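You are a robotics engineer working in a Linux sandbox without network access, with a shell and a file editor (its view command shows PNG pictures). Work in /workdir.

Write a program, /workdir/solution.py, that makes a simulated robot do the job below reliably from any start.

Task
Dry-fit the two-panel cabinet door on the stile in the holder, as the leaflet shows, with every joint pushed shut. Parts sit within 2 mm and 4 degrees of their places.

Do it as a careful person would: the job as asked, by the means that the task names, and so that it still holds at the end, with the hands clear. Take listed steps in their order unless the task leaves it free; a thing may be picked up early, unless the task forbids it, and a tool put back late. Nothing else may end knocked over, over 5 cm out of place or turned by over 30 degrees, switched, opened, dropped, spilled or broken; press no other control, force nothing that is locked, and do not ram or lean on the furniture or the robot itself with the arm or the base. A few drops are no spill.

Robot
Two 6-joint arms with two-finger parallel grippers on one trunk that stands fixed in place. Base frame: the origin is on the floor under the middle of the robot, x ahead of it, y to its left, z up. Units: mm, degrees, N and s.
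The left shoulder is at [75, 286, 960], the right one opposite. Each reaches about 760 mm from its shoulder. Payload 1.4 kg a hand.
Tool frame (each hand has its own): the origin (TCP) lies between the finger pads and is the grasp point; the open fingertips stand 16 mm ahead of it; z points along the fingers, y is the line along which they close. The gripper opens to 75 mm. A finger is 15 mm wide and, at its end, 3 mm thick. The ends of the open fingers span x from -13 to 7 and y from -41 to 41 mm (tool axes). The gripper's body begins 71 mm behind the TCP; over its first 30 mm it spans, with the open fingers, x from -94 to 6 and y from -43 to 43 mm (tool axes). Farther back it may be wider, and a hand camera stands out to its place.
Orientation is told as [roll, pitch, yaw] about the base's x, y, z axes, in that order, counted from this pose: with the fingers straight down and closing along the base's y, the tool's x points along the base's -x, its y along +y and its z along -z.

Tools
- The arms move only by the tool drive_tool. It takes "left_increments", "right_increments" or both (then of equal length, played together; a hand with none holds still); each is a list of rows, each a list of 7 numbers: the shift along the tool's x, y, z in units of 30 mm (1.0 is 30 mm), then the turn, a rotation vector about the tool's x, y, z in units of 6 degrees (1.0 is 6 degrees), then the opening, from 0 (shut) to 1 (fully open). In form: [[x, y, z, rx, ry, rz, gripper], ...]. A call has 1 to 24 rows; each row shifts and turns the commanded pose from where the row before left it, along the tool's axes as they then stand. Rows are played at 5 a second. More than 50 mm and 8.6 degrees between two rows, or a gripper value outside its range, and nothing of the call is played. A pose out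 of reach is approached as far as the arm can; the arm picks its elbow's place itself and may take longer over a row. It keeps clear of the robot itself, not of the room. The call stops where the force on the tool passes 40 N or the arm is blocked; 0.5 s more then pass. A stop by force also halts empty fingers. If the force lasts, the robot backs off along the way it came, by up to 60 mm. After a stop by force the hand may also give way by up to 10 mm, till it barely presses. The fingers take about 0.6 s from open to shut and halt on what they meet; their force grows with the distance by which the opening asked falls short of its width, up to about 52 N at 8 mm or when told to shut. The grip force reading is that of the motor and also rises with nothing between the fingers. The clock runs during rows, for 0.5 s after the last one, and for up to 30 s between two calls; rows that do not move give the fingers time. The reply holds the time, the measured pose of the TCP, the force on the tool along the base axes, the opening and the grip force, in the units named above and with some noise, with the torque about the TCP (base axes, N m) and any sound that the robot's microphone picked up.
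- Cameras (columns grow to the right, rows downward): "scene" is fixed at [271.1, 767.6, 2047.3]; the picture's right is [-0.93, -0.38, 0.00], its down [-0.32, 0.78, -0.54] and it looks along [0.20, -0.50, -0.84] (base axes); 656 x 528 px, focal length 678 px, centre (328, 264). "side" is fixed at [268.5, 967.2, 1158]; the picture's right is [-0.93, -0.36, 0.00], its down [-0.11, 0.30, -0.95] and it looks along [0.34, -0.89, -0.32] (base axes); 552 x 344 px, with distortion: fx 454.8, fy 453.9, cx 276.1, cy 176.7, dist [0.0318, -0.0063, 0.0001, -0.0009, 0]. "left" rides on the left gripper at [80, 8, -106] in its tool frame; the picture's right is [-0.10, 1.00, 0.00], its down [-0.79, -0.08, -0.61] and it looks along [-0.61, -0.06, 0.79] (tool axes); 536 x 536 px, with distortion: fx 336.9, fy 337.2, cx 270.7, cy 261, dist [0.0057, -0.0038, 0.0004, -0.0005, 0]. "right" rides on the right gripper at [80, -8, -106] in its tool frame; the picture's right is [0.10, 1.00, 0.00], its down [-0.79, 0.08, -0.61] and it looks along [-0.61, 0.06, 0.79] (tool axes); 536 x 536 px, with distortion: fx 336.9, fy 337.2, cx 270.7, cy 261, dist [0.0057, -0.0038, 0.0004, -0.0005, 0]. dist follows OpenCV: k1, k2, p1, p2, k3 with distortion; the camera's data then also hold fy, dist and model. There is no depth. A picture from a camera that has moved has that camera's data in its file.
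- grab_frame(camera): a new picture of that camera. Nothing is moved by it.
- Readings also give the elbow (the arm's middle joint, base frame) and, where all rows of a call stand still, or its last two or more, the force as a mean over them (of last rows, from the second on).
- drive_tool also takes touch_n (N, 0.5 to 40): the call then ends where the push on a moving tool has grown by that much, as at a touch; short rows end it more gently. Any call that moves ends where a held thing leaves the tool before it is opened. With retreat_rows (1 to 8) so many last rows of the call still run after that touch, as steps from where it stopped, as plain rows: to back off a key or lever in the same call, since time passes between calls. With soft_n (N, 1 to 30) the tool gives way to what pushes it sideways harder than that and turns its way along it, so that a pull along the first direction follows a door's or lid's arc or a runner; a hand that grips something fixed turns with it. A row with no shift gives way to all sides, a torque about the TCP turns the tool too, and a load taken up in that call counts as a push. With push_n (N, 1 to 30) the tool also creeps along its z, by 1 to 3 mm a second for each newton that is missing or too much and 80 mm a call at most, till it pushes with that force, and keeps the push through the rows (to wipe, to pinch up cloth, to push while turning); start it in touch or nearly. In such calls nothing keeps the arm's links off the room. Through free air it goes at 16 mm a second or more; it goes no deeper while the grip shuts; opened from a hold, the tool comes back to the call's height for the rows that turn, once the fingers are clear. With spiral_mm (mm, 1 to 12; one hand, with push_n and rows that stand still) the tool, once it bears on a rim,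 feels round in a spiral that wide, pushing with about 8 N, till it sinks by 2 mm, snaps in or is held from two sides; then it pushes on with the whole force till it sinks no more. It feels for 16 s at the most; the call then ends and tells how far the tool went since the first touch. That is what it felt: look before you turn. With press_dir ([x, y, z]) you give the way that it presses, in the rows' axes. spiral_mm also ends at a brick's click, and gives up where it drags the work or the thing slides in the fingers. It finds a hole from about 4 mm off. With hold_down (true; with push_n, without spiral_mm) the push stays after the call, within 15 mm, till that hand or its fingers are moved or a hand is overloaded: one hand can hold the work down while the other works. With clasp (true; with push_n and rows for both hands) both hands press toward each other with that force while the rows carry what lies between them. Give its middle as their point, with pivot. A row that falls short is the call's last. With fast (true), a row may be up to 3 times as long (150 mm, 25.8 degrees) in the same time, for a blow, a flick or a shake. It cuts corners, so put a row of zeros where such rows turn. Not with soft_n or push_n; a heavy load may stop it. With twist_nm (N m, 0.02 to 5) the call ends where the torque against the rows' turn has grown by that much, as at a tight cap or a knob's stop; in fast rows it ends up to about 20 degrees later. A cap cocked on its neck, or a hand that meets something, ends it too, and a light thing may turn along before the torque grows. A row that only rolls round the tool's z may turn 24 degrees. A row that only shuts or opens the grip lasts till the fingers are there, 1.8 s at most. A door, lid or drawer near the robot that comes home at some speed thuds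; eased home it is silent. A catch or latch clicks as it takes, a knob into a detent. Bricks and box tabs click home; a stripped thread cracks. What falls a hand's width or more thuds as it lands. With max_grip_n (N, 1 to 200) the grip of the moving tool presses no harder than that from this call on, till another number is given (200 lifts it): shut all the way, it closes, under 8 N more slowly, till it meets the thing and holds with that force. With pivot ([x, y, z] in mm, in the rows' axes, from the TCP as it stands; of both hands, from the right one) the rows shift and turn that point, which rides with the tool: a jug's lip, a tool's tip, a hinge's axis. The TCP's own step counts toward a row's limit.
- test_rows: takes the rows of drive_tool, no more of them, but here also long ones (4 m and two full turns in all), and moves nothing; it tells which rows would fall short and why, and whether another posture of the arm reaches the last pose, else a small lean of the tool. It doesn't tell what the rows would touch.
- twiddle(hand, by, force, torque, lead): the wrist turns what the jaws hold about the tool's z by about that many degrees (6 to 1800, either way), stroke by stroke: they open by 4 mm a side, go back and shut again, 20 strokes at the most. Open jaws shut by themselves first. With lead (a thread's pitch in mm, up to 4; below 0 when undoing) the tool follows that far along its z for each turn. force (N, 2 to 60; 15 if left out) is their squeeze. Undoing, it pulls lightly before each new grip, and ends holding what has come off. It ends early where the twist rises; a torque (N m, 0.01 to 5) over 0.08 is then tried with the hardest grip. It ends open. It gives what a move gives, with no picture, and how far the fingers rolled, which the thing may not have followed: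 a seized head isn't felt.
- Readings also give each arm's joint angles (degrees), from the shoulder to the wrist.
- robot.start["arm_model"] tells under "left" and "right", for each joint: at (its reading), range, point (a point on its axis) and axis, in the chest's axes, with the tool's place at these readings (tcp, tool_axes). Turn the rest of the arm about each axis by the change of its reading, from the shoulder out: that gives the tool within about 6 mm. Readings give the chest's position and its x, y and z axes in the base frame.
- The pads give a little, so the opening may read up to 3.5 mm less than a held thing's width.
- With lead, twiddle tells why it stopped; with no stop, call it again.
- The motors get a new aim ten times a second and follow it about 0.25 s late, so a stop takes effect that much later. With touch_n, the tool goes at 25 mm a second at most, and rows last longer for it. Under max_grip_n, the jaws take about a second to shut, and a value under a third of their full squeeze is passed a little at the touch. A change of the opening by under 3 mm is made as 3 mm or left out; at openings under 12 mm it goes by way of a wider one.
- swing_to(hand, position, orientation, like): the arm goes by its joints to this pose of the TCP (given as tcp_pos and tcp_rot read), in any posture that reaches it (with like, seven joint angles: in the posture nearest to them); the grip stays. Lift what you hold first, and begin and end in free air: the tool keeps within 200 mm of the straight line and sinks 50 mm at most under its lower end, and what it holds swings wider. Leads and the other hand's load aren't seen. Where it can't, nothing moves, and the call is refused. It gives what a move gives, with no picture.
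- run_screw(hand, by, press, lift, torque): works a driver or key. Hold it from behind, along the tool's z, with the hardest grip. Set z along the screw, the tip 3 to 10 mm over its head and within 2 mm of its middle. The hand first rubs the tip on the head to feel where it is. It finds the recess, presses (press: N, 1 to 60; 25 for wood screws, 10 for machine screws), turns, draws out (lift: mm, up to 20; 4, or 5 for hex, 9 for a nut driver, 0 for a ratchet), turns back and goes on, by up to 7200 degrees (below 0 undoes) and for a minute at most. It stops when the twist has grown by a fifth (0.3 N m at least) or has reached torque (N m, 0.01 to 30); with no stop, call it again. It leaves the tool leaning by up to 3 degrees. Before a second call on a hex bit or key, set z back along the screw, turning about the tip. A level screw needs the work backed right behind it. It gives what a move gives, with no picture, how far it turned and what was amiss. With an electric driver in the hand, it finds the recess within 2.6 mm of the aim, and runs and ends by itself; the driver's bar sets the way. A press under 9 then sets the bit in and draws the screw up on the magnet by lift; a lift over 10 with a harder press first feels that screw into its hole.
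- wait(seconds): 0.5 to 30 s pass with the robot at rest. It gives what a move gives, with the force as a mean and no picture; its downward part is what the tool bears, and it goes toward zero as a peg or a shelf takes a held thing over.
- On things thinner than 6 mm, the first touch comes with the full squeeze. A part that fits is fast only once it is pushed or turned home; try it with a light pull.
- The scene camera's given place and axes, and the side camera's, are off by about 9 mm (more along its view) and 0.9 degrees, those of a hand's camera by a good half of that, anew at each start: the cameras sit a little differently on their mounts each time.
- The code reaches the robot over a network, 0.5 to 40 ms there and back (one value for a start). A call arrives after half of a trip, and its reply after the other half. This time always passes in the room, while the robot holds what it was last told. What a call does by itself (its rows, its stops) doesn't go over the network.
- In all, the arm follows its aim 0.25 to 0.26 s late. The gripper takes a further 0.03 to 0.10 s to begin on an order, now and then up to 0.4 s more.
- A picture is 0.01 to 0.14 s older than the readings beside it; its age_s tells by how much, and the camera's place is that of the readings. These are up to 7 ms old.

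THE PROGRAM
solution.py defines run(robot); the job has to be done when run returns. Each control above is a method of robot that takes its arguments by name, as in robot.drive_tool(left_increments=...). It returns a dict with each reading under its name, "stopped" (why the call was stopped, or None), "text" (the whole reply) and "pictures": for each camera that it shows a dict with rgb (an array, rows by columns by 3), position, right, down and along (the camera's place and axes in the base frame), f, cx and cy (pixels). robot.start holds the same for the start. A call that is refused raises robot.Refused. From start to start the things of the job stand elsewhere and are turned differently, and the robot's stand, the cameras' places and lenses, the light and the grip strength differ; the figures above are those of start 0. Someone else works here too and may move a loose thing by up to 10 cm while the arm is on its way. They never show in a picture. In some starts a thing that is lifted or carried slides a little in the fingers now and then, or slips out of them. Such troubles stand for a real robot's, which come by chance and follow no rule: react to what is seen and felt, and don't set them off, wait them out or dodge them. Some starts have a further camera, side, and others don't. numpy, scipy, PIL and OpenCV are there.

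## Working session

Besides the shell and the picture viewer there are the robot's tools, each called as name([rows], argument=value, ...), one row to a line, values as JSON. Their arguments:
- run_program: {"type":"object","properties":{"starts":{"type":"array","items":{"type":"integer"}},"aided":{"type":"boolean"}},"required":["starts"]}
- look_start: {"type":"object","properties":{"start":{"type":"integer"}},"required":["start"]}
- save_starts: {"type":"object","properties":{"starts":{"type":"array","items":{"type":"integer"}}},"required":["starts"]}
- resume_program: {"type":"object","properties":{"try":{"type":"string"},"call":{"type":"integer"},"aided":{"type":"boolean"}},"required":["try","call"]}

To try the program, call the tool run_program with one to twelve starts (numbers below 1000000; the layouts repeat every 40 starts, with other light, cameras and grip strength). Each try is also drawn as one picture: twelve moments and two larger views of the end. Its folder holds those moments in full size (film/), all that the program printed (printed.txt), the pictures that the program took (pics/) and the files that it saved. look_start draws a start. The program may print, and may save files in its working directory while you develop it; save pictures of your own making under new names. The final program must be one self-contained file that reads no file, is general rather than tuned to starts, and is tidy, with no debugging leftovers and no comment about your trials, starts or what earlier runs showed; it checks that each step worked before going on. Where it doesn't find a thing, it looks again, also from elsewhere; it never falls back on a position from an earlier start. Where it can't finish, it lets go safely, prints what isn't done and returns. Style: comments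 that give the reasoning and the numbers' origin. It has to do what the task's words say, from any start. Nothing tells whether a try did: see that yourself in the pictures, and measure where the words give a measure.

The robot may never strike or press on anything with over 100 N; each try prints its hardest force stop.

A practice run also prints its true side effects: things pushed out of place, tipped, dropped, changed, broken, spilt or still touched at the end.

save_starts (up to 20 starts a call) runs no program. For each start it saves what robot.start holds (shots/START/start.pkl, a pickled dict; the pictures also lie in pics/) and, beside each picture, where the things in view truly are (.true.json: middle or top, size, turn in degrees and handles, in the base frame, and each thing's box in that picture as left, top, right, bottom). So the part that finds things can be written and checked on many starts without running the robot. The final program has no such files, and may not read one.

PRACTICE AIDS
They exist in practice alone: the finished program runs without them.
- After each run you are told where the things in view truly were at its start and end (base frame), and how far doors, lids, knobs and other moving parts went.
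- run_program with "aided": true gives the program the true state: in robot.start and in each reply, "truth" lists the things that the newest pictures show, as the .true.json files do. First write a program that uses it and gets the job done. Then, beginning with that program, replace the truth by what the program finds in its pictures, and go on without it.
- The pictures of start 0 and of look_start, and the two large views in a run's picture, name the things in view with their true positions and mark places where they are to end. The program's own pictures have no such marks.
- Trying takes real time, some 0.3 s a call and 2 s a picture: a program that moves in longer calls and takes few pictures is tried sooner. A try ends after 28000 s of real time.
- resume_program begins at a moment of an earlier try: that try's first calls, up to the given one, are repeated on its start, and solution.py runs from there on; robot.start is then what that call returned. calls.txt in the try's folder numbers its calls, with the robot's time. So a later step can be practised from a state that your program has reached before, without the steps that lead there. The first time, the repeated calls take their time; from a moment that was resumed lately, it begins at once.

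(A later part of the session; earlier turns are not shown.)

run_program(starts=[36], aided=true)

```text
start 36: the program ran to its end; ended at 159 s after 91 calls; force stops 0; side effects: dr tenon0 is still touched; picture: runs/012_start36/film.png
truly, at the start (base frame, mm): door stile middle [488.0, -104.0, 750.0], turned -83.0 degrees; narrow rail middle [424.0, 133.0, 750.0], turned -83.0 degrees; wide rail middle [510.0, 212.0, 750.0], turned -90.0 degrees; narrow rail middle [479.0, 326.0, 750.0], turned -65.0 degrees; beech tenon middle [377.0, -353.0, 765.0], turned -86.0 degrees; beech tenon middle [381.0, -419.0, 765.0], turned -86.0 degrees; beech tenon middle [427.0, -350.0, 765.0], turned -86.0 degrees; beech tenon middle [431.0, -415.0, 765.0], turned -86.0 degrees; beech tenon middle [477.0, -346.0, 765.0], turned -86.0 degrees; beech tenon middle [481.0, -412.0, 765.0], turned -86.0 degrees; door panel middle [697.0, -314.0, 818.0], turned -77.0 degrees; door panel middle [751.0, -301.0, 818.0], turned -77.0 degrees; door stile middle [597.0, -110.0, 774.0], turned -90.0 degrees; tenon block middle [429.0, -382.0, 749.0], turned -86.0 degrees
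truly, at the end (base frame, mm): door stile middle [488.0, -104.0, 750.0], turned -83.0 degrees; narrow rail middle [424.0, 133.0, 750.0], turned -83.0 degrees; wide rail middle [510.0, 212.0, 750.0], turned -90.0 degrees; narrow rail middle [479.0, 326.0, 750.0], turned -65.0 degrees; beech tenon middle [597.0, 47.0, 800.0], turned -90.0 degrees; beech tenon middle [381.0, -419.0, 765.0], turned -86.0 degrees; beech tenon middle [427.0, -350.0, 765.0], turned -86.0 degrees; beech tenon middle [431.0, -415.0, 765.0], turned -86.0 degrees; beech tenon middle [477.0, -346.0, 765.0], turned -86.0 degrees; beech tenon middle [481.0, -412.0, 765.0], turned -86.0 degrees; door panel middle [697.0, -314.0, 818.0], turned -77.0 degrees; door panel middle [751.0, -301.0, 818.0], turned -77.0 degrees; door stile middle [597.0, -110.0, 776.0], turned -90.0 degrees; leaflet middle [760.0, 175.0, 873.0], turned -91.0 degrees; panel stand middle [727.0, -307.0, 753.0], turned -77.0 degrees; tenon block middle [429.0, -382.0, 749.0], turned -86.0 degrees
EXC
```

```bash
cd /workdir; ./trc | tail -n +15
```

```text
[40] plan 0.48772289224150583 right [0. -6.7 17.2 -100.8 100.8 41.8] <core.Fitting object at 0x7f56663c9050>
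[43] look L011 ['right'] True sup 0.73/487 | tenon 0.71/242 [1.6 -0.8 0.3 -0.2 0.1 -0.3] cam 1.8/0.4 1.0s
[46] look L012 ['right'] True sup 0.73/421 | tenon 0.72/236 [0.1 0.1 0.1 0. -0.1 0.] cam 0.3/0.0 0.9s
[51] look L013 ['right'] True sup 0.77/262 | tenon 0.75/41 [-1.3 0.1 0.4 -0.2 -6.4 0.1] cam 0.4/0.1 0.7s
[51] taken 18.6 [([376.0, -353.0, 799.0], -86.0, 0), ([381.0, -419.0, 765.0], -86.0, 0), ([427.0, -350.0, 765.0], -86.0, 0), ([431.0, -415.0, 765.0], -86.0, 0), ([477.0, -346.0, 765.0], -86.0, 0), ([481.0, -412.0, 765.0], -86.0, 0), ([429.0
[51] plan 1.9587017636090693 right [0.1 -5.6 17.9 -104.9 104.8 36.7] None
[56] look L014 ['left'] True sup 0.90/482 | tenon 0.74/21 [-1.4 -4. 1.2 -5.8 0.3 -1.3] cam 1.4/0.4 0.9s
[63] look L015 ['left'] True sup 0.91/486 | tenon 0.74/26 [1. -0.2 -0.6 -0.7 -0. 0.] cam 1.1/0.2 0.7s
[68] look L016 ['left'] True sup 0.91/497 | tenon 0.84/13 [0.2 0. 0.1 -0. 0.2 0.] cam 1.0/0.2 1.1s
[68] plan 0.34809322942573195 left [-7.5 -0. -17.2 -0. 49.9 -0.] <core.Fitting object at 0x7f566682bbd0>
[73] look L017 ['left', 'right'] True sup 0.77/457 | tenon 0.75/58 [0.6 0.1 -0.7 0.1 -0.2 0.3] cam 3.6/0.3 1.4s
[73] tip [-2.4 -3.1 11.9] [0.4 0.1 0.5]
[76] tip [0.3 0.3 6.]
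[78] look L018 ['left', 'right'] True sup 0.79/472 | tenon 0.75/49 [-0.2 -0. 0.3 -0.1 0.9 0.2] cam 1.4/0.2 1.1s
[78] tip [-0.5 -0.3 5.6] [0.1 0.7 0.]
[79] tip [-0.1 -0.1 3.4]
[81] look L019 ['left', 'right'] True sup 0.79/468 | tenon 0.74/46 [-0. -0. -0. -0.1 -0.9 0.2] cam 1.1/0.2 1.2s
[81] tip [0.6 1.6 4.2] [0.1 -1.2 -0.]
[82] down -3 [0.5 -0.4 -4.3] [-1.7 0.3 0.1]
[83] down -8 [0.5 -0.6 -4.5] [1.8 0.2 0.6]
[85] look L020 ['left', 'right'] True sup 0.80/458 | tenon 0.72/36 [0. -0. 0.1 0. 0.6 0.1] cam 0.5/0.1 1.1s
[85] tip [0.4 -1.2 -4.3] [0.2 1.1 -0.]
[86] F 3 [-0.1 0.5 -5.6] [0.9 -0.5 2.5]
[87] F 6 [-0.6 1.2 -10.4] [-0.2 -0.3 4.2]
[88] F 9 [-1.2 1.4 -14.7] [3.2 0.1 7.5]
[89] F 12 [-2.3 2.5 -20.] [-0.3 -0.6 11.]
[90] F 16 [-2.5 3.3 -27.7] [-1.7 -0.2 15.1]
[91] drive_tool ['stops so far: 1', 'stopped in row 12 (left hand): the arm was blocked (hand on something outside); the commanded pose is now the measured one']
[91] Traceback (most recent call last):
 File "/workdir/dev/hook.py", line 48, in run
 try: f(robot)
 ~^^^^^^^
 File "solution.py", line 31, in run
 arm.glide([q+arm.sag+arm.lead(q,-Z*F)],speed=5,rest=2); say('F',F,tip(),arm.force)
 ~~~~~~~~~^^^^^^^^^^^^^^^^^^^^^^^^^^^^^^^^^^^^^^^^^^^^^
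 File "/workdir/dev/all.py", line 783, in glide
 self.play(np.vstack([rows] + [rows[-1]] * rest))
 ~~~~~~~~~^^^^^^^^^^^^^^^^^^^^^^^^^^^^^^^^^^^^^^^
 File "/workdir/dev/all.py", line 757, in play
 raise Setback(f"the {self.name} arm was stopped: {reply['stopped']}")
core.Setback: the left arm was stopped: stopped in row 12 (left hand): the arm was blocked (hand on something outside); the commanded pose is now the measured one
```

```bash
cd /workdir && wc -l src/*.py dev/*.py && cat src/a_geometry.py src/b_shapes.py src/c_vision.py
```

```text
   102 src/a_geometry.py
   150 src/b_shapes.py
   242 src/c_vision.py
   143 src/d_hand.py
   189 src/e_arm.py
    92 src/f_parts.py
   225 src/g_cell.py
   196 src/h_plan.py
    68 src/i_skills.py
  1407 dev/all.py
    45 dev/ba.py
    10 dev/common.py
    25 dev/core.py
    44 dev/ex1.py
    30 dev/exlib.py
    50 dev/hook.py
    39 dev/kin.py
    31 dev/sim.py
    19 dev/t1.py
    21 dev/t2.py
    37 dev/t3.py
    25 dev/t4.py
    35 dev/t5.py
    21 dev/t6.py
    26 dev/t7.py
    28 dev/t8.py
    15 dev/t9.py
    13 dev/tab.py
   114 dev/vis0.py
    15 dev/vk.py
  3457 total
import contextlib
import functools
import itertools
import warnings

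import cv2
import numpy as np
from scipy.optimize import least_squares
from scipy.sparse.csgraph import dijkstra
from scipy.spatial import ConvexHull
from scipy.spatial.transform import Rotation

# ---------------------------------------------------------------------------
# Poses: 4 x 4 matrices, millimetres and degrees
# ---------------------------------------------------------------------------

DEG = np.pi / 180
EYE = np.eye(3)
X, Y, Z = EYE
DOWN = np.diag([-1.0, 1.0, -1.0])       # the tool's axes at roll = pitch = yaw = 0


def turn(axis, angle):
    """Rotation by an angle, or by an array of angles, about base axis 0, 1 or 2."""
    angle = np.asarray(angle, float) * DEG
    i, j = (axis + 1) % 3, (axis + 2) % 3
    R = np.zeros(angle.shape + (3, 3))
    R[..., axis, axis] = 1
    R[..., i, i] = R[..., j, j] = np.cos(angle)
    R[..., j, i] = np.sin(angle)
    R[..., i, j] = -np.sin(angle)
    return R


def rx(angle):
    return turn(0, angle)


def ry(angle):
    return turn(1, angle)


def rz(angle):
    return turn(2, angle)


def pose(R=EYE, p=(0, 0, 0)):
    R, p = np.asarray(R, float), np.asarray(p, float)
    T = np.zeros(np.broadcast_shapes(R.shape[:-2], p.shape[:-1]) + (4, 4))
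    T[..., :3, :3], T[..., :3, 3], T[..., 3, 3] = R, p, 1
    return T


def shift(x=0.0, y=0.0, z=0.0):
    return pose(EYE, np.stack(np.broadcast_arrays(x, y, z), -1))


def inv(T):
    Rt = np.swapaxes(T[..., :3, :3], -1, -2)
    return pose(Rt, -(Rt @ T[..., :3, 3:])[..., 0])


def apply(T, points):
    """Points (n x 3, or a single one) carried by a pose or by a stack of poses."""
    points = np.asarray(points, float)
    if points.ndim == 1:
        return T[..., :3, :3] @ points + T[..., :3, 3]
    return points @ np.swapaxes(T[..., :3, :3], -1, -2) + T[..., None, :3, 3]


def exp6(v):
    """The pose for a shift v[:3] and a rotation vector v[3:]."""
    v = np.asarray(v, float)
    R = Rotation.from_rotvec(v[..., 3:].reshape(-1, 3), degrees=True).as_matrix()
    return pose(R.reshape(v.shape[:-1] + (3, 3)), v[..., :3])


def log6(T):
    turned = Rotation.from_matrix(T[..., :3, :3].reshape(-1, 3, 3)).as_rotvec(degrees=True)
    return np.concatenate([T[..., :3, 3], turned.reshape(T.shape[:-2] + (3,))], -1)


def about(point, R):
    """The motion that turns the room by R about a point."""
    return pose(R, point - R @ point)


def norm(v):
    return np.linalg.norm(v, axis=-1)


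def unit(v):
    return v / np.maximum(norm(v), 1e-9)[..., None]


def angle_between(a, b):
    return np.arccos(np.clip((unit(a) * unit(b)).sum(-1), -1, 1)) / DEG


def grid(*axes):
    """Every combination of the given values, one array for each axis."""
    return [a.ravel().astype(float) for a in np.meshgrid(*axes, indexing="ij")]


# ---------------------------------------------------------------------------
# Shapes: convex pieces (what hides and what collides) and edges (what is seen)
# ---------------------------------------------------------------------------

TABLE = 740.0                           # height of the bench top
MORTISES = (-157.5, 0.0, 157.5)         # along a stile, from its middle
BAYS = (-81.5, 81.5)                    # middles of the two panels along a stile


def corners(lo, hi):
    return np.array(list(itertools.product(*zip(lo, hi))), float)


def bounds(points):
    lo, hi = points.min(0), points.max(0)
    return (hi + lo) / 2, (hi - lo) / 2


class Shape:
    """Edges are kept as sample points, each with its tangent and the normals of its two faces."""

    def __init__(self, spacing=4.0, pale=True):
        self.spacing, self.pale = spacing, pale         # pale: lighter than the bench
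        self.hulls, self.planes, self.rows = [], [], []

    def solid(self, points):
        hull = ConvexHull(points)
        self.hulls.append(np.asarray(points, float)[hull.vertices])
        self.planes.append(np.unique(hull.equations.round(4), axis=0))
        return self

    def edge(self, a, b, n1, n2, into=(0, 0, 0)):
        """`into` points from the rim of a mortise or groove into that darker hollow."""
        a, b = np.array(a, float), np.array(b, float)
        count = max(round(norm(b - a) / self.spacing), 1)
        for t in (np.arange(count) + 0.5) / count:
            self.rows.append([a + t * (b - a), (b - a) / count, n1, n2, into])

    def box(self, lo, hi):
        ends = np.array([lo, hi], float)
        for k, u, v in itertools.product(range(3), (0, 1), (0, 1)):
            i, j = (k + 1) % 3, (k + 2) % 3
            a = ends[0].copy()
            a[i], a[j] = ends[u, i], ends[v, j]
            b = a.copy()
            b[k] = ends[1, k]
            self.edge(a, b, EYE[i] * (2 * u - 1), EYE[j] * (2 * v - 1))
        return self.solid(corners(lo, hi))

    def hollow(self, x0, x1, half_width, z):
        """The rim of a mortise or groove in the face at height z."""
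        normal = Z * np.sign(z)
        for side in (-1, 1):
            y = side * half_width
            self.edge((x0, y, z), (x1, y, z), normal, normal, -side * Y)
        for x, into in ((x0, X), (x1, -X)):
            self.edge((x, -half_width, z), (x, half_width, z), normal, normal, into)

    def done(self):
        rows = np.array(self.rows, float).reshape(-1, 5, 3)
        self.point, self.step, self.n1, self.n2, self.into = np.swapaxes(rows, 0, 1)
        self.vertices = np.vstack(self.hulls)
        self.middle, self.half = bounds(self.vertices)
        self.boxes = [bounds(hull) for hull in self.hulls]
        return self


def stile_shape():
    """x along the stile, y through its thickness, the mortises in the +z face."""
    shape = Shape().box((-180, -10, -22.5), (180, 10, 22.5))
    for x in MORTISES:
        shape.hollow(x - 10.4, x + 10.4, 4.25, 22.5)
    for x in BAYS:
        shape.hollow(x - 61.5, x + 61.5, 3.45, 22.5)
    return shape.done()


def rail_shape(width, grooves):
    """x across the rail, y through its thickness, z along it; a single groove is on +x."""
    shape, half = Shape(3.0), width / 2
    shape.solid(corners((-half, -10, -65), (half, 10, 65)))
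    for sx, sy in itertools.product((-1, 1), (-1, 1)):
        shape.edge((sx * half, sy * 10, -65), (sx * half, sy * 10, 65), sx * X, sy * Y)
        lip, floor = (3.45 * sy, sx * (half - 8.6)) if sx in grooves else (0, None)
        if lip:
            shape.edge((sx * half, lip, -65), (sx * half, lip, 65), sx * X, sx * X, -sy * Y)
        for sz in (-1, 1):
            z, end = 65 * sz, sz * Z
            shape.edge((0, sy * 10, z), (sx * half, sy * 10, z), sy * Y, end)
            shape.edge((sx * half, lip, z), (sx * half, sy * 10, z), sx * X, end)
            if lip:
                shape.edge((floor, lip, z), (sx * half, lip, z), end, end)
                shape.edge((floor, 0, z), (floor, lip, z), end, end)
    for z in (-65, 65):
        shape.hollow(-10.4, 10.4, 4.25, z)
    return shape.done()


def holder_shape():
    """The origin is where the middle of the seated stile is; the plate's top is 22.5 below."""
    shape, floor = Shape(5.0), -22.5
    shape.box((-197.5, -45, floor - 12), (197.5, 45, floor))
    for s in (-1, 1):
        x0, x1 = sorted((80.4 * s, 140 * s))
        shape.box((x0, 10.4, floor), (x1, 33.7, floor + 30))
        shape.box((x0, -33.7, floor), (x1, -10.4, floor + 30))
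        x0, x1 = sorted((181.2 * s, 195.4 * s))
        shape.box((x0, -30, floor), (x1, 30, floor + 15.8))
    return shape.done()


def tenon_shape():
    """20 x 8 x 39 mm, of eight-sided section, tapering by 1.3 mm toward both ends."""
    def ring(w, t, bevel, z):
        half = [(w, t - bevel), (w - bevel, t), (bevel - w, t), (-w, t - bevel)]
        return np.array([(s * x, s * y, z) for s in (1, -1) for x, y in half])

    rings = [ring(8.7, 2.8, 1.6, -19.5), ring(10, 4, 2.3, -16.8), ring(10, 4, 2.3, 16.8),
             ring(8.7, 2.8, 1.6, 19.5)]
    faces = [unit(np.cross(np.roll(a, -1, 0) - a, b - a)) for a, b in zip(rings, rings[1:])]
    faces = [np.tile(-Z, (8, 1)), *faces, np.tile(Z, (8, 1))]
    shape = Shape(2.0).solid(np.vstack(rings))
    for k, i in itertools.product(range(4), range(8)):
        shape.edge(rings[k][i], rings[k][(i + 1) % 8], faces[k][i], faces[k + 1][i])
        if k < 3:
            shape.edge(rings[k][i], rings[k + 1][i], faces[k + 1][i - 1], faces[k + 1][i])
    return shape.done()


def block_shape(*size, pale=True):
    half = np.array(size) / 2
    return Shape(pale=pale).box(-half, half).done()


STILE = stile_shape()
NARROW_RAIL = rail_shape(45, (1,))
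WIDE_RAIL = rail_shape(56, (-1, 1))
HOLDER = holder_shape()
PANEL = block_shape(121, 6, 144)
BLOCK = block_shape(116, 140, 18, pale=False)
STAND = block_shape(150, 100, 26, pale=False)
TENON = tenon_shape()


class Body:
    def __init__(self, name, shape, T):
        self.name, self.shape, self.T = name, shape, T
        self.carrier = None             # the block or stand that it stands in


# ---------------------------------------------------------------------------
# Vision: the edges of known shapes are laid onto the edges in the pictures
# ---------------------------------------------------------------------------

class View:
    """One picture, with the best present estimate T of its camera's pose."""

    def __init__(self, picture):
        self.rgb = picture["rgb"]
        self.f = np.array([picture["f"], picture.get("fy", picture["f"])])
        self.centre = np.array([picture["cx"], picture["cy"]]) - 0.5
        self.dist = np.array(picture.get("dist", np.zeros(5)), float)
        u, _, v = np.linalg.svd(np.array([picture[k] for k in ("right", "down", "along")]).T)
        self.T = pose(u @ v, picture["position"])
        self.screens = []               # parts of the robot that may stand in the way
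        # Brightness and two colour differences: shaded wood is no brighter than the bench,
        # but warmer.
        r, g, b = cv2.split(cv2.GaussianBlur(self.rgb.astype(np.float32), (0, 0), 0.7))
        self.channels = cv2.merge([(r + g + b) / 3, r - b, (r + b) / 2 - g])
        self.slopes = [cv2.Sobel(self.channels, -1, *d, scale=1 / 8) for d in ((1, 0), (0, 1))]
        # In the shade all contrasts shrink with the brightness.
        self.gain = 180 / (30 + np.minimum(cv2.blur(self.channels[..., 0], (7, 7)), 170))

    def project(self, points):
        Q = (points - self.T[:3, 3]) @ self.T[:3, :3]
        depth = np.maximum(Q[..., 2], 1.0)
        x, y = Q[..., 0] / depth, Q[..., 1] / depth
        r = np.minimum(x * x + y * y, 2)
        k1, k2, p1, p2, _ = self.dist
        k = 1 + k1 * r + k2 * r * r
        return np.stack([x * k + 2 * p1 * x * y + p2 * (r + 2 * x * x),
                         y * k + 2 * p2 * x * y + p1 * (r + 2 * y * y)], -1) * self.f + self.centre

    def shows(self, points, border=3):
        uv = self.project(points)
        size = np.array(self.rgb.shape[1::-1])
        ahead = (points - self.T[:3, 3]) @ self.T[:3, 2] > 25
        return ahead & ((uv > border) & (uv < size - 1 - border)).all(-1)


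def first_hit(eye, points, bodies, grow=-0.15):
    """Where each ray from the eye first meets a body; 1 is the place of the ray's point."""
    first = np.full(len(points), np.inf)
    for body in bodies:
        back = inv(body.T)
        origin = apply(back, eye)
        rays = apply(back, points) - origin
        for planes in body.shape.planes:
            height = planes[:, :3] @ origin + planes[:, 3] - grow
            rate = rays @ planes[:, :3].T
            t = -height / np.where(np.abs(rate) < 1e-9, 1e-9, rate)
            enter = np.where(rate <= -1e-9, t, -np.inf).max(1)
            leave = np.where(rate > -1e-9, t, np.inf).min(1)
            first = np.where((enter < leave) & (enter > 0), np.minimum(first, enter), first)
    return first


class Edges:
    """The edge samples of one body that one view should show."""

    def __init__(self, view, body, scene):
        self.view, self.body = view, body
        shape, T, eye = body.shape, body.T, view.T[:3, 3]
        sight = unit(apply(inv(T), eye) - shape.point)
        facing1, facing2 = (sight * shape.n1).sum(1), (sight * shape.n2).sum(1)
        rim = shape.into.any(1)
        P = apply(T, shape.point)
        keep = (np.maximum(facing1, facing2) > np.where(rim, 0.2, 0.02)) & view.shows(P)
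        # An edge within the outline goes if it is blunt, or if a face beside it is seen edge on.
        blunt = ((shape.n1 * shape.n2).sum(1) > 0.2) & (norm(shape.n1 - shape.n2) > 0.1)
        least = np.minimum(facing1, facing2)
        keep &= (least <= 0) | ((least > 0.04) & ~blunt)
        index = np.flatnonzero(keep)
        solids = scene if body in scene else scene + [body]
        index = index[(first_hit(eye, P[index], solids) > 1)
                      & (first_hit(eye, P[index], view.screens, 0.8) > 1)]
        self.P, R = P[index], T[:3, :3]
        self.local = shape.point[index]
        self.uv = view.project(self.P)
        along = view.project(self.P + shape.step[index] @ R.T) - self.uv
        self.normal = unit(along[:, ::-1] * [1, -1])
        self.rate = np.stack([((view.project(self.P + 0.1 * e) - self.uv) * self.normal).sum(1) * 10
                              for e in EYE], 1)
        # The normal is made to point off the wood: out of the outline, or into a hollow.
        outward = np.where(rim[index, None], shape.into[index], (shape.n1 + shape.n2)[index]) @ R.T
        flip = np.where((self.rate * outward).sum(1) < 0, -1, 1)[:, None]
        self.normal, self.rate = self.normal * flip, self.rate * flip
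        outline = least[index] <= 0
        beside = self.P + unit(self.rate) * (2.5 / np.maximum(norm(self.rate), 0.1))[:, None]
        to_bench = (TABLE - eye[2]) / np.minimum(beside[:, 2] - eye[2], -1e-6)
        on_bench = (to_bench < 4) & np.isinf(first_hit(eye, beside, solids))
        self.darker_outside = rim[index] | (outline & on_bench & shape.pale)
        self.weight = np.minimum(norm(along) / 4, 1) * np.where(rim[index] | outline, 1.0, 0.6)

    def profiles(self, offsets):
        """Edge strength across each sample at the given offsets in pixels, and the gain there."""
        if not len(self.P):
            return np.zeros((2, 0, len(offsets)))
        where = (self.uv[:, None] + offsets[:, None] * self.normal[:, None]).astype(np.float32)
        gx, gy = [cv2.remap(g, where, None, cv2.INTER_LINEAR) for g in self.view.slopes]
        nx, ny = self.normal.T.astype(np.float32)[:, :, None, None]
        across = gx * nx + gy * ny
        strength = norm(across)
        wrong = norm(gy * nx - gx * ny) > 0.5 * strength
        wrong |= self.darker_outside[:, None] & (across[..., 0] + across[..., 1] > 0)
        return np.array([np.where(wrong, 0.1 * strength, strength),
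                         cv2.remap(self.view.gain, where, None, cv2.INTER_NEAREST)])


class Freedom:
    """Views and bodies that may be off together: by spread @ x in a frame, with x ~ N(0, 1)."""

    def __init__(self, members, frame, spread):
        spread = np.array(spread, float)
        self.members, self.frame = members, frame.copy()
        self.spread = np.diag(spread)[:, spread > 0] if spread.ndim == 1 else spread
        self.x = np.zeros(self.spread.shape[1])

    def motion(self):
        return self.frame @ exp6(self.spread @ self.x) @ inv(self.frame)

    def jacobian(self, edges):
        sign = (edges.body in self.members) - (edges.view in self.members)
        R, origin = self.frame[:3, :3], self.frame[:3, 3]
        turning = np.cross(edges.P - origin, edges.rate) * DEG
        return sign * np.hstack([edges.rate @ R, turning @ R]) @ self.spread


def on_bench(body, mm, degrees):
    return Freedom([body], pose(EYE, body.T[:3, 3]), [mm, mm, 0, 0, 0, degrees])


def in_space(member, mm, degrees):
    return Freedom([member], member.T, [mm] * 3 + [degrees] * 3)


class Fit:
    """Moves the members of the freedoms to where the edges of `bodies` match the views best."""

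    STEP = 0.5                          # pixels between two samples of a profile
    CLUSTER = 0.2                       # neighbouring samples err together, so each counts less

    def __init__(self, views, bodies, scene, freedoms, reach=12):
        self.views, self.bodies, self.scene, self.freedoms = views, bodies, scene, freedoms
        self.origin = {m: m.T for f in freedoms for m in f.members}
        self.x = np.zeros(sum(len(f.x) for f in freedoms))
        self.rng = np.random.default_rng(0)
        while reach > 5:
            self.improve(reach, starts=40)
            reach = reach / 2.5
        self.improve(4)
        self.improve(2.5)

    def place(self, x):
        self.x, at = x, 0
        for member, T in self.origin.items():
            member.T = T
        for freedom in self.freedoms:
            freedom.x = x[at:at + len(freedom.x)]
            at += len(freedom.x)
            motion = freedom.motion()
            for member in freedom.members:
                member.T = motion @ member.T

    def improve(self, reach, starts=1):
        """One linearised round: find the peaks across all edges, then the x that meets most."""
        self.edges = [Edges(v, b, self.scene) for v in self.views for b in self.bodies]
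        offsets = np.arange(-int(reach) - 1, int(reach) + 1.01, self.STEP)
        profile, gain = np.concatenate([e.profiles(offsets) for e in self.edges], 1)
        weight = np.concatenate([e.weight for e in self.edges])
        size = len(self.x)
        self.matched, self.information, self.score = np.zeros(len(weight)), np.eye(size), 0.0
        if not len(weight):
            return
        J = np.vstack([np.hstack([f.jacobian(e) for f in self.freedoms] + [e.P[:, :0]])
                       for e in self.edges])
        peak_at, peak_trust = self.nearest_peaks(profile, gain, offsets)
        rows = np.arange(len(weight))

        def lookup(dx):
            moved = dx @ J.T
            column = np.clip((moved - offsets[0]) / self.STEP + 0.5, 0, len(offsets) - 1).astype(int)
            return peak_at[rows, column] - moved, peak_trust[rows, column] * weight

        def merit(dx, width):
            miss, trust = lookup(dx)
            prior = ((self.x + dx) ** 2).sum(1) / 2
            return (trust / (1 + (miss / width) ** 2)).sum(1) - prior / 0.6

        dx, widths = np.zeros((1, size)), (1.2, 0.8, 0.6, 0.5)
        if starts > 1 and size:
            # Starting guesses follow the prior, cut down to what the profiles can tell.
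            spread = np.eye(size) + J.T @ (J * weight[:, None]) / weight.sum() * 12 / reach ** 2
            dx = self.rng.normal(size=(1200, size)) @ np.linalg.cholesky(np.linalg.inv(spread)).T
            dx[0] = 0
            rank = merit(dx, 1 + reach / 12)
            rank[0] = np.inf
            dx = dx[np.argsort(-rank)[:starts]]
            widths = np.geomspace(1 + reach / 8, 0.7, 7)
        for width in widths:
            miss, trust = lookup(dx)
            w = trust / (1 + (miss / (1.5 * width)) ** 2) ** 2 * self.CLUSTER / width ** 2
            H = np.swapaxes(J * w[:, :, None], 1, 2) @ J + np.eye(size)
            dx = dx + np.linalg.solve(H, ((w * miss) @ J - self.x - dx)[..., None])[..., 0]
        merits = merit(dx, 0.9)
        best = int(np.argmax(merits))
        miss, trust = lookup(dx[best:best + 1])
        self.matched = (trust / (1 + (miss / 1.2) ** 4))[0]
        self.information, self.score = H[best], merits[best]
        self.place(self.x + dx[best])

    def nearest_peaks(self, profile, gain, offsets):
        """For each offset the most attractive peak near it, and how far to trust that peak."""
        left, mid, right = profile[:, :-2], profile[:, 1:-1], profile[:, 2:]
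        height = np.where((mid >= left) & (mid > right) & (mid > 2), mid * gain[:, 1:-1], 0)
        place = offsets[1:-1] + self.STEP / 2 * (left - right) / np.minimum(left - 2 * mid + right,
                                                                            -1e-6)
        # Wood grain gives slopes of up to about 5 levels a pixel, true edges mostly over 12.
        trust = np.minimum(height / 12, 1) ** 1.5 * np.sqrt(
            height / np.maximum(cv2.dilate(height, np.ones((1, 13))), 1e-6))
        order = np.argsort(-height, axis=1)[:, :min(2 + len(offsets) // 10, 10)]
        place, trust = (np.take_along_axis(a, order, 1)[:, None] for a in (place, trust))
        pick = (trust / (1.5 + np.abs(place - offsets[:, None]))).argmax(2)
        return (np.take_along_axis(place[:, 0], pick, 1), np.take_along_axis(trust[:, 0], pick, 1))

    def support(self, bodies=None, view=None):
        """The share of the expected edge length that was found, and that length in samples."""
        found = expected = at = 0
        for e in self.edges:
            if (bodies is None or e.body in bodies) and view in (None, e.view):
                found += self.matched[at:at + len(e.weight)].sum()
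                expected += e.weight.sum()
            at += len(e.weight)
        return found / max(expected, 1e-6), expected

    def covariance(self, freedom):
        """Of the freedom's shift and turn, in its own frame."""
        at = sum(len(f.x) for f in self.freedoms[:self.freedoms.index(freedom)])
        part = slice(at, at + len(freedom.x))
        return freedom.spread @ np.linalg.inv(self.information)[part, part] @ freedom.spread.T
```

```bash
cd /workdir && cat src/d_hand.py src/e_arm.py
```

```text
# ---------------------------------------------------------------------------
# The robot's own shape and kinematics; side is +1 for the left arm, -1 for the right
# ---------------------------------------------------------------------------

# Joint ranges and link lengths are those of robot.start["arm_model"], without its idle joint.
LOW = np.array([-148, -88, 2, -88, 2, -118.0])
HIGH = np.array([173, 118, 175, 88, 178, 118.0])
UPPER_ARM, FOREARM, ELBOW_CRANK, WRIST = 264.0, 245.0, 60.0, 74.2
TOOL = np.array([44.0, 0, 166])         # from where the last two axes cross to the TCP
OPEN = 75.0
FINGERTIP = np.array([5.0, 1.63, 16])   # the tip's corner nearest the camera, off the pad's face


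def links(side, q):
    """The frames after each joint, and lastly the tool's, for angles q (... x 6)."""
    q = np.moveaxis(np.asarray(q, float), -1, 0)
    frames = [pose(rz(-side * q[0]), (60, 300 * side, 960))]
    for R, step in ((ry(q[1]), (20, 0, 0)), (ry(q[2]), (0, 0, UPPER_ARM)),
                    (ry(q[3]), (-ELBOW_CRANK, 0, FOREARM)),
                    (rx(side * (90 - q[4])), (0, 0, WRIST)),
                    (rz(-side * q[5]), (0, 0, 0)), (EYE, TOOL)):
        frames.append(frames[-1] @ pose(R, step))
    return frames


def forward(side, q):
    return links(side, q)[-1]


def inverse(side, T):
    """The one set of angles for each pose, and how many mm the arm could stretch farther."""
    R = T[..., :3, :3]
    w = T[..., :3, 3] - R @ TOOL - (60, 300 * side, 960)
    heading = np.arctan2(w[..., 1], w[..., 0])
    M = rz(-heading / DEG) @ R
    pitch = (np.arctan2(M[..., 0, 2], M[..., 2, 2]) + 1) % (2 * np.pi) - 1
    out = norm(w[..., :2]) - 20 - WRIST * np.sin(pitch)
    up = w[..., 2] - WRIST * np.cos(pitch)
    fore, span = np.hypot(FOREARM, ELBOW_CRANK), np.hypot(out, up)
    bend = np.arccos(np.clip((span ** 2 - UPPER_ARM ** 2 - fore ** 2) / (2 * UPPER_ARM * fore),
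                             -1, 1))
    q2 = np.arctan2(out, up) - np.arctan2(fore * np.sin(bend), UPPER_ARM + fore * np.cos(bend))
    q3 = bend + np.arctan2(ELBOW_CRANK, FOREARM)
    q5 = np.pi / 2 + side * np.arcsin(np.clip(M[..., 1, 2], -1, 1))
    q6 = -side * np.arctan2(M[..., 1, 0], M[..., 1, 1])
    q = np.stack([-side * heading, q2, q3, pitch - q2 - q3, q5, q6], -1)
    return q / DEG, UPPER_ARM + fore - span


def jacobian(side, q, point):
    """Speed of a point on the tool (mm) and the tool's turn (radians), per radian of each joint."""
    frames = links(side, q)
    ways = (-side * Z, Y, Y, Y, -side * X, -side * Z)
    axes = np.array([f[:3, :3] @ way for f, way in zip(frames, ways)])
    levers = point - np.array([f[:3, 3] for f in frames[:6]])
    return np.vstack([np.cross(axes, levers).T, axes.T])


def camera_mount(side):
    """The hand camera's nominal pose in the tool's frame."""
    u, _, v = np.linalg.svd([[-0.10 * side, -0.79, -0.61], [1, -0.08 * side, -0.06 * side],
                             [0, -0.61, 0.79]])
    return pose(u @ v, (80, 8 * side, -106))


# A finger in slices: z, then from and to along x, then its two faces off the pad's plane.
FINGER = np.array([[16, -6, 5, 0, 3.2], [0, -12, 5.5, 0, 5.5], [-22, -30, 6, 0.5, 13],
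                   [-42, -56, 6, 2, 21], [-60, -90, 6, 3, 23]])


@functools.lru_cache(maxsize=None)
def hand_shape(opening):
    """The gripper as it hides things from a camera: two fingers, their rack and the motors."""
    shape = Shape()
    for sign in (-1, 1):
        slices = [corners((x0, sign * (opening / 2 + y0), z), (x1, sign * (opening / 2 + y1), z))
                  for z, x0, x1, y0, y1 in FINGER]
        for a, b in zip(slices, slices[1:]):
            shape.solid(np.vstack([a, b]))
    shape.solid(corners((-92, -44, -86), (5, 44, -62)))
    return shape.solid(corners((-78, -34, -270), (-10, 34, -86))).done()


def hand_balls():
    """The gripper as it collides: rows of x, y, z, radius and the way it moves as the jaws open.

    All but the fingers are a few mm too big, as they need more leeway than the fingertips.
    """
    balls = []
    for z in (14.4, 11, 7, 3, -2, -8, -15, -23, -32, -42, -52):
        x0, x1, y0, y1 = (np.interp(-z, -FINGER[:, 0], column) for column in FINGER.T[1:])
        r = (y1 - y0) / 2
        for x in np.linspace(x0 + r, x1 - r, 4 if z > -40 else 6):
            balls += [(x, sign * (y0 + r), z, r, sign) for sign in (-1, 1)]
    balls += [(x, y, -75, 17, 0) for x, y in zip(*grid(np.linspace(-80, -8, 5), (-32, -11, 11, 32)))]
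    balls += [(-44, 0, z, 36, 0) for z in (-105, -135, -166)] + [(-82, 0, -95, 20, 0)]
    balls += [(x, 0, -125 + x / 10, 9, 0) for x in range(0, 80, 12)]        # the camera's rod
    return np.array(balls + [(86, 0, -114, 24, 0)])                          # the camera


HAND_BALLS = hand_balls()
FINGER_BALLS = HAND_BALLS[:, 4] != 0
# The rest of the arm: the number of the link, then x, y, z and radius in its frame.
LINK_BALLS = np.array([(1, 0, 0, z, 48) for z in (90, 150, 210, 264)]
                      + [(2, -60, 0, z, 46) for z in (30, 85, 140, 195, 245)]
                      + [(3, -25, 0, 35, 45), (3, -62, 0, 74, 38)])
ARM_RADII = np.concatenate([HAND_BALLS[:, 3], LINK_BALLS[:, 4]])


def hand_centres(T, opening):
    spread = np.asarray(opening)[..., None, None] / 2 * np.outer(HAND_BALLS[:, 4], Y)
    return apply(T, HAND_BALLS[:, :3] + spread)


def box_gaps(centres, radii, T, half):
    """How far balls stay off a box."""
    over = np.abs((centres - T[:3, 3]) @ T[:3, :3]) - half
    return norm(np.maximum(over, 0)) + np.minimum(over.max(-1), 0) - radii


def ball_gap(a, a_radii, b, b_radii):
    """The least gap between two sets of balls, or between stacks of such sets."""
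    squares = ((a * a).sum(-1)[..., :, None] + (b * b).sum(-1)[..., None, :]
               - 2 * a @ np.swapaxes(b, -1, -2))
    return (np.sqrt(np.maximum(squares, 0)) - a_radii[:, None] - b_radii).min((-1, -2))


def body_gap(centres, radii, bodies, bench=True):
    """The least gap between each set of balls in a stack and the bodies, up to 60 mm."""
    gap = np.minimum((centres[..., 2] - TABLE - radii).min(-1) if bench else 60, 60)
    gap = gap + np.zeros(centres.shape[:-2])
    flat, radii = centres.reshape(-1, *centres.shape[-2:]), np.asarray(radii, float)
    for body in bodies if len(flat) else ():
        near = box_gaps(flat, radii, body.T @ shift(*body.shape.middle), body.shape.half)
        sets, balls = np.nonzero(near < gap.reshape(-1, 1))
        for middle, half in body.shape.boxes:
            found = box_gaps(flat[sets, balls], radii[balls], body.T @ shift(*middle), half)
            least = gap.flatten()
            np.minimum.at(least, sets, found)
            gap = least.reshape(gap.shape)
    return gap


# ---------------------------------------------------------------------------
# One arm: where it truly is, and how to make its soft joints go where they should
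# ---------------------------------------------------------------------------

# The joints act like springs to their aims (N m a degree) and trail them by their friction
# (degrees); both follow from the torques and lags that the readings show.
STIFFNESS = np.array([80, 80, 80, 10, 10, 10]) * DEG
FRICTION = np.array([0.15, 0.42, 0.12, 0.1, 0.15, 0.15])
# How far the readings may be off: six joint zeros, the shoulder's pose, the tool's pose.
DOUBT = np.array([1.5, 1.5, 1.5, 4, 2, 2, 25, 22, 10, 1, 1, 1.2, 1.5, 1.5, 1.5, 0.6, 0.6, 0.6])
WOBBLE = np.array([1.0, 1.0, 1.0, 0.25, 0.25, 0.25])     # what that model leaves unexplained


class Setback(Exception):
    """A step went wrong in a way that a fresh look and another attempt may mend."""


class Arm:
    def __init__(self, robot, name):
        self.robot, self.name, self.side = robot, name, 1 if name == "left" else -1
        self.mount = camera_mount(self.side)
        self.error, self.doubt, self.sightings = np.zeros(18), np.diag(DOUBT), []
        self.local = np.eye(4)          # what the newest picture adds to the model
        self.sag = np.zeros(6)          # how far the joints hang behind their aims, less friction
        self.opening, self.squeeze = OPEN, 200
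        self.held = self.grasp = None   # the part in the jaws, and the tool's pose in its frame
        self.other, self.loaded = None, False
        self.read(robot.start)
        self.aim = self.q

    def read(self, reply):
        def get(key):
            return np.array(reply[f"{self.name}_{key}"], float)

        roll, pitch, yaw = get("tcp_rot")
        joints = np.delete(get("joint angles"), 2)
        # The pose is told more finely than the angles, but is ambiguous near a stretched arm.
        fine, _ = inverse(self.side, pose(rz(yaw) @ ry(pitch) @ rx(roll) @ DOWN, get("tcp_pos")))
        self.q = fine if np.abs(fine - joints).max() < 0.5 else joints
        self.width, self.force = float(get("grip_width")), get("wrist_force")
        self.carry()

    def carry(self):
        if self.held:
            self.held.T = self.tool() @ inv(self.grasp)

    # -- where the arm is

    def model(self, q, error):
        return (exp6(error[..., 6:12]) @ forward(self.side, q + error[..., :6])
                @ exp6(error[..., 12:]))

    def tool(self, q=None):
        return self.local @ self.model(self.q if q is None else q, self.error)

    def solve(self, T):
        """The readings at which the tool is truly at T, and the leeway (mm) left to the limits."""
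        T = inv(self.local @ exp6(self.error[6:12])) @ T @ inv(exp6(self.error[12:]))
        q, stretch = inverse(self.side, T)
        q = q - self.error[:6]
        return q, np.minimum(stretch, 2 * np.minimum(q - LOW, HIGH - q).min(-1))

    def balls(self, q=None, opening=None):
        q = self.q if q is None else q
        base = self.local @ exp6(self.error[6:12])
        frames = links(self.side, q + self.error[:6])
        rest = np.stack([apply(base @ frames[int(n)], p) for n, *p, _ in LINK_BALLS], -2)
        hand = hand_centres(self.tool(q), self.width if opening is None else opening)
        return np.concatenate([hand, rest], -2)

    def screen(self):
        return Body("hand", hand_shape(round(self.width)), self.tool())

    def camera_doubt(self):
        """The spread of the camera's pose, in its own frame."""
        camera = self.model(self.q, self.error) @ self.mount
        moved = self.model(self.q, self.error + 0.01 * self.doubt.T) @ self.mount
        spread = log6(inv(camera) @ moved).T / 0.01
        return np.linalg.cholesky(spread @ spread.T + np.diag(WOBBLE ** 2))

    def learn(self, camera, covariance):
        """Refits the model to all sightings of the camera's true pose, this one included."""
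        weight = np.linalg.inv(np.linalg.cholesky(covariance + np.diag(WOBBLE ** 2)))
        self.sightings = self.sightings[:8] + self.sightings[8:][-50:] + [(self.q, camera, weight)]
        q, seen, weights = map(np.array, zip(*self.sightings))

        def misses(error):
            off = log6(inv(self.model(q, error[..., None, :]) @ self.mount) @ seen)
            return (weights @ off[..., None])[..., 0]

        for _ in range(3):
            miss = misses(self.error)
            J = ((misses(self.error + np.diag(0.01 * DOUBT)) - miss) / 0.01).reshape(18, -1).T
            trust = np.repeat(1 / (1 + (miss ** 2).sum(1) / 30), 6)[:, None]
            H = J.T @ (trust * J) + np.eye(18)
            step = np.linalg.solve(H, (trust * J).T @ miss.ravel() + self.error / DOUBT)
            self.error = self.error - DOUBT * step
        self.doubt = DOUBT[:, None] * np.linalg.cholesky(np.linalg.inv(H))

    def fix(self, camera):
        self.local = camera @ inv(self.model(self.q, self.error) @ self.mount)

    # -- moving

    def play(self, aims, **options):
        """Sends the joints' aims as rows. After a stop the robot aims at where it stands."""
        aims = np.clip(np.asarray(aims), LOW, HIGH)
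        for at in range(0, len(aims), 24):
            poses = forward(self.side, np.vstack([self.aim, aims[at:at + 24]]))
            steps = log6(inv(poses[:-1]) @ poses[1:]) / (30, 30, 30, 6, 6, 6)
            rows = np.column_stack([steps, np.full(len(steps), self.opening / OPEN)])
            reply = self.robot.drive_tool(**{f"{self.name}_increments": rows.tolist()}, **options)
            self.aim = aims[at:at + 24][-1]
            self.read(reply)
            self.other.read(reply)
            if reply["stopped"]:
                self.aim = self.q
                raise Setback(f"the {self.name} arm was stopped: {reply['stopped']}")

    def anchor(self):
        """Rows only tell steps, so the robot is once told in full the pose that it aims at."""
        T = forward(self.side, self.q)
        with warnings.catch_warnings():
            warnings.simplefilter("ignore")
            angles = Rotation.from_matrix(T[:3, :3] @ DOWN).as_euler("xyz", degrees=True)
        self.aim = self.q
        with contextlib.suppress(self.robot.Refused):
            self.read(self.robot.swing_to(hand=self.name, position=T[:3, 3].tolist(),
                                          orientation=angles.tolist()))

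    def glide(self, aims, speed=30.0, rest=1):
        """Through the given aims at up to `speed` mm a row, starting and ending gently."""
        aims = np.vstack([self.aim, aims])
        fine = np.vstack([np.linspace(a, b, 8, endpoint=False) for a, b in zip(aims, aims[1:])]
                         + [aims[-1]])
        poses = forward(self.side, fine)
        steps = log6(inv(poses[:-1]) @ poses[1:])
        length = np.maximum(norm(steps[:, :3]), 5 * norm(steps[:, 3:])) / speed
        way = np.concatenate([[0], np.cumsum(length + 1e-9)])
        count = int(np.ceil(way[-1] + min(2.0, way[-1])))
        pace = np.minimum(np.minimum(np.arange(count), np.arange(count)[::-1]) + 1, 3)
        marks = np.cumsum(pace) / pace.sum() * way[-1]
        rows = np.column_stack([np.interp(marks, way, column) for column in fine.T])
        self.play(np.vstack([rows] + [rows[-1]] * rest))

    def lead(self, q, force):
        """How far the aims must be ahead of the joints for the fingertips to exert a force."""
        J = jacobian(self.side, q, apply(forward(self.side, q), (0, 0, 8)))
        return J[:3].T @ force / 1000 / STIFFNESS

    def aim_for(self, q, before):
        weight = self.lead(q, Z * self.held.kind.weight) if self.held else 0
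        return q + self.sag + weight + FRICTION * np.tanh((q - before) / 0.15)

    def through(self, path, speed=30.0, free=True):
        """Takes the joints through a path of readings; in free air the sag is noted."""
        self.glide([self.aim_for(q, before) for q, before in zip(path, [self.q, *path])], speed)
        if free:
            self.sag = np.clip(self.sag + 0.3 * (path[-1] - self.q), -3, 3)

    def straight(self, T):
        """The readings along a straight line from here to T."""
        start = self.tool()
        way = log6(inv(start) @ T)
        count = int(max(norm(way[:3]) / 12, norm(way[3:]) / 4)) + 1
        path, leeway = self.solve(start @ exp6(np.linspace(0, way, count + 1)[1:]))
        if leeway.min() < -3:
            raise Setback(f"the {self.name} arm does not reach")
        return list(path)

    def move(self, T, speed=12.0, free=True):
        self.through(self.straight(T), speed, free)

    def settle(self, T, within=1.2, tries=4, point=(0, 0, 8)):
        """Moves to T and nudges until a point of the tool is there: the joints stick and slip."""
        self.move(T)
        goal, _ = self.solve(T)
        for _ in range(tries):
            if norm(apply(self.tool(), point) - apply(T, point)) < within:
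                break
            self.glide([self.aim + 0.8 * (goal - self.q)])

    def jaws(self, opening, squeeze=200):
        self.opening, options = float(np.clip(opening, 0, OPEN)), {}
        if squeeze != self.squeeze:
            self.squeeze = options["max_grip_n"] = squeeze
        self.play([self.aim] * 3, **options)
```

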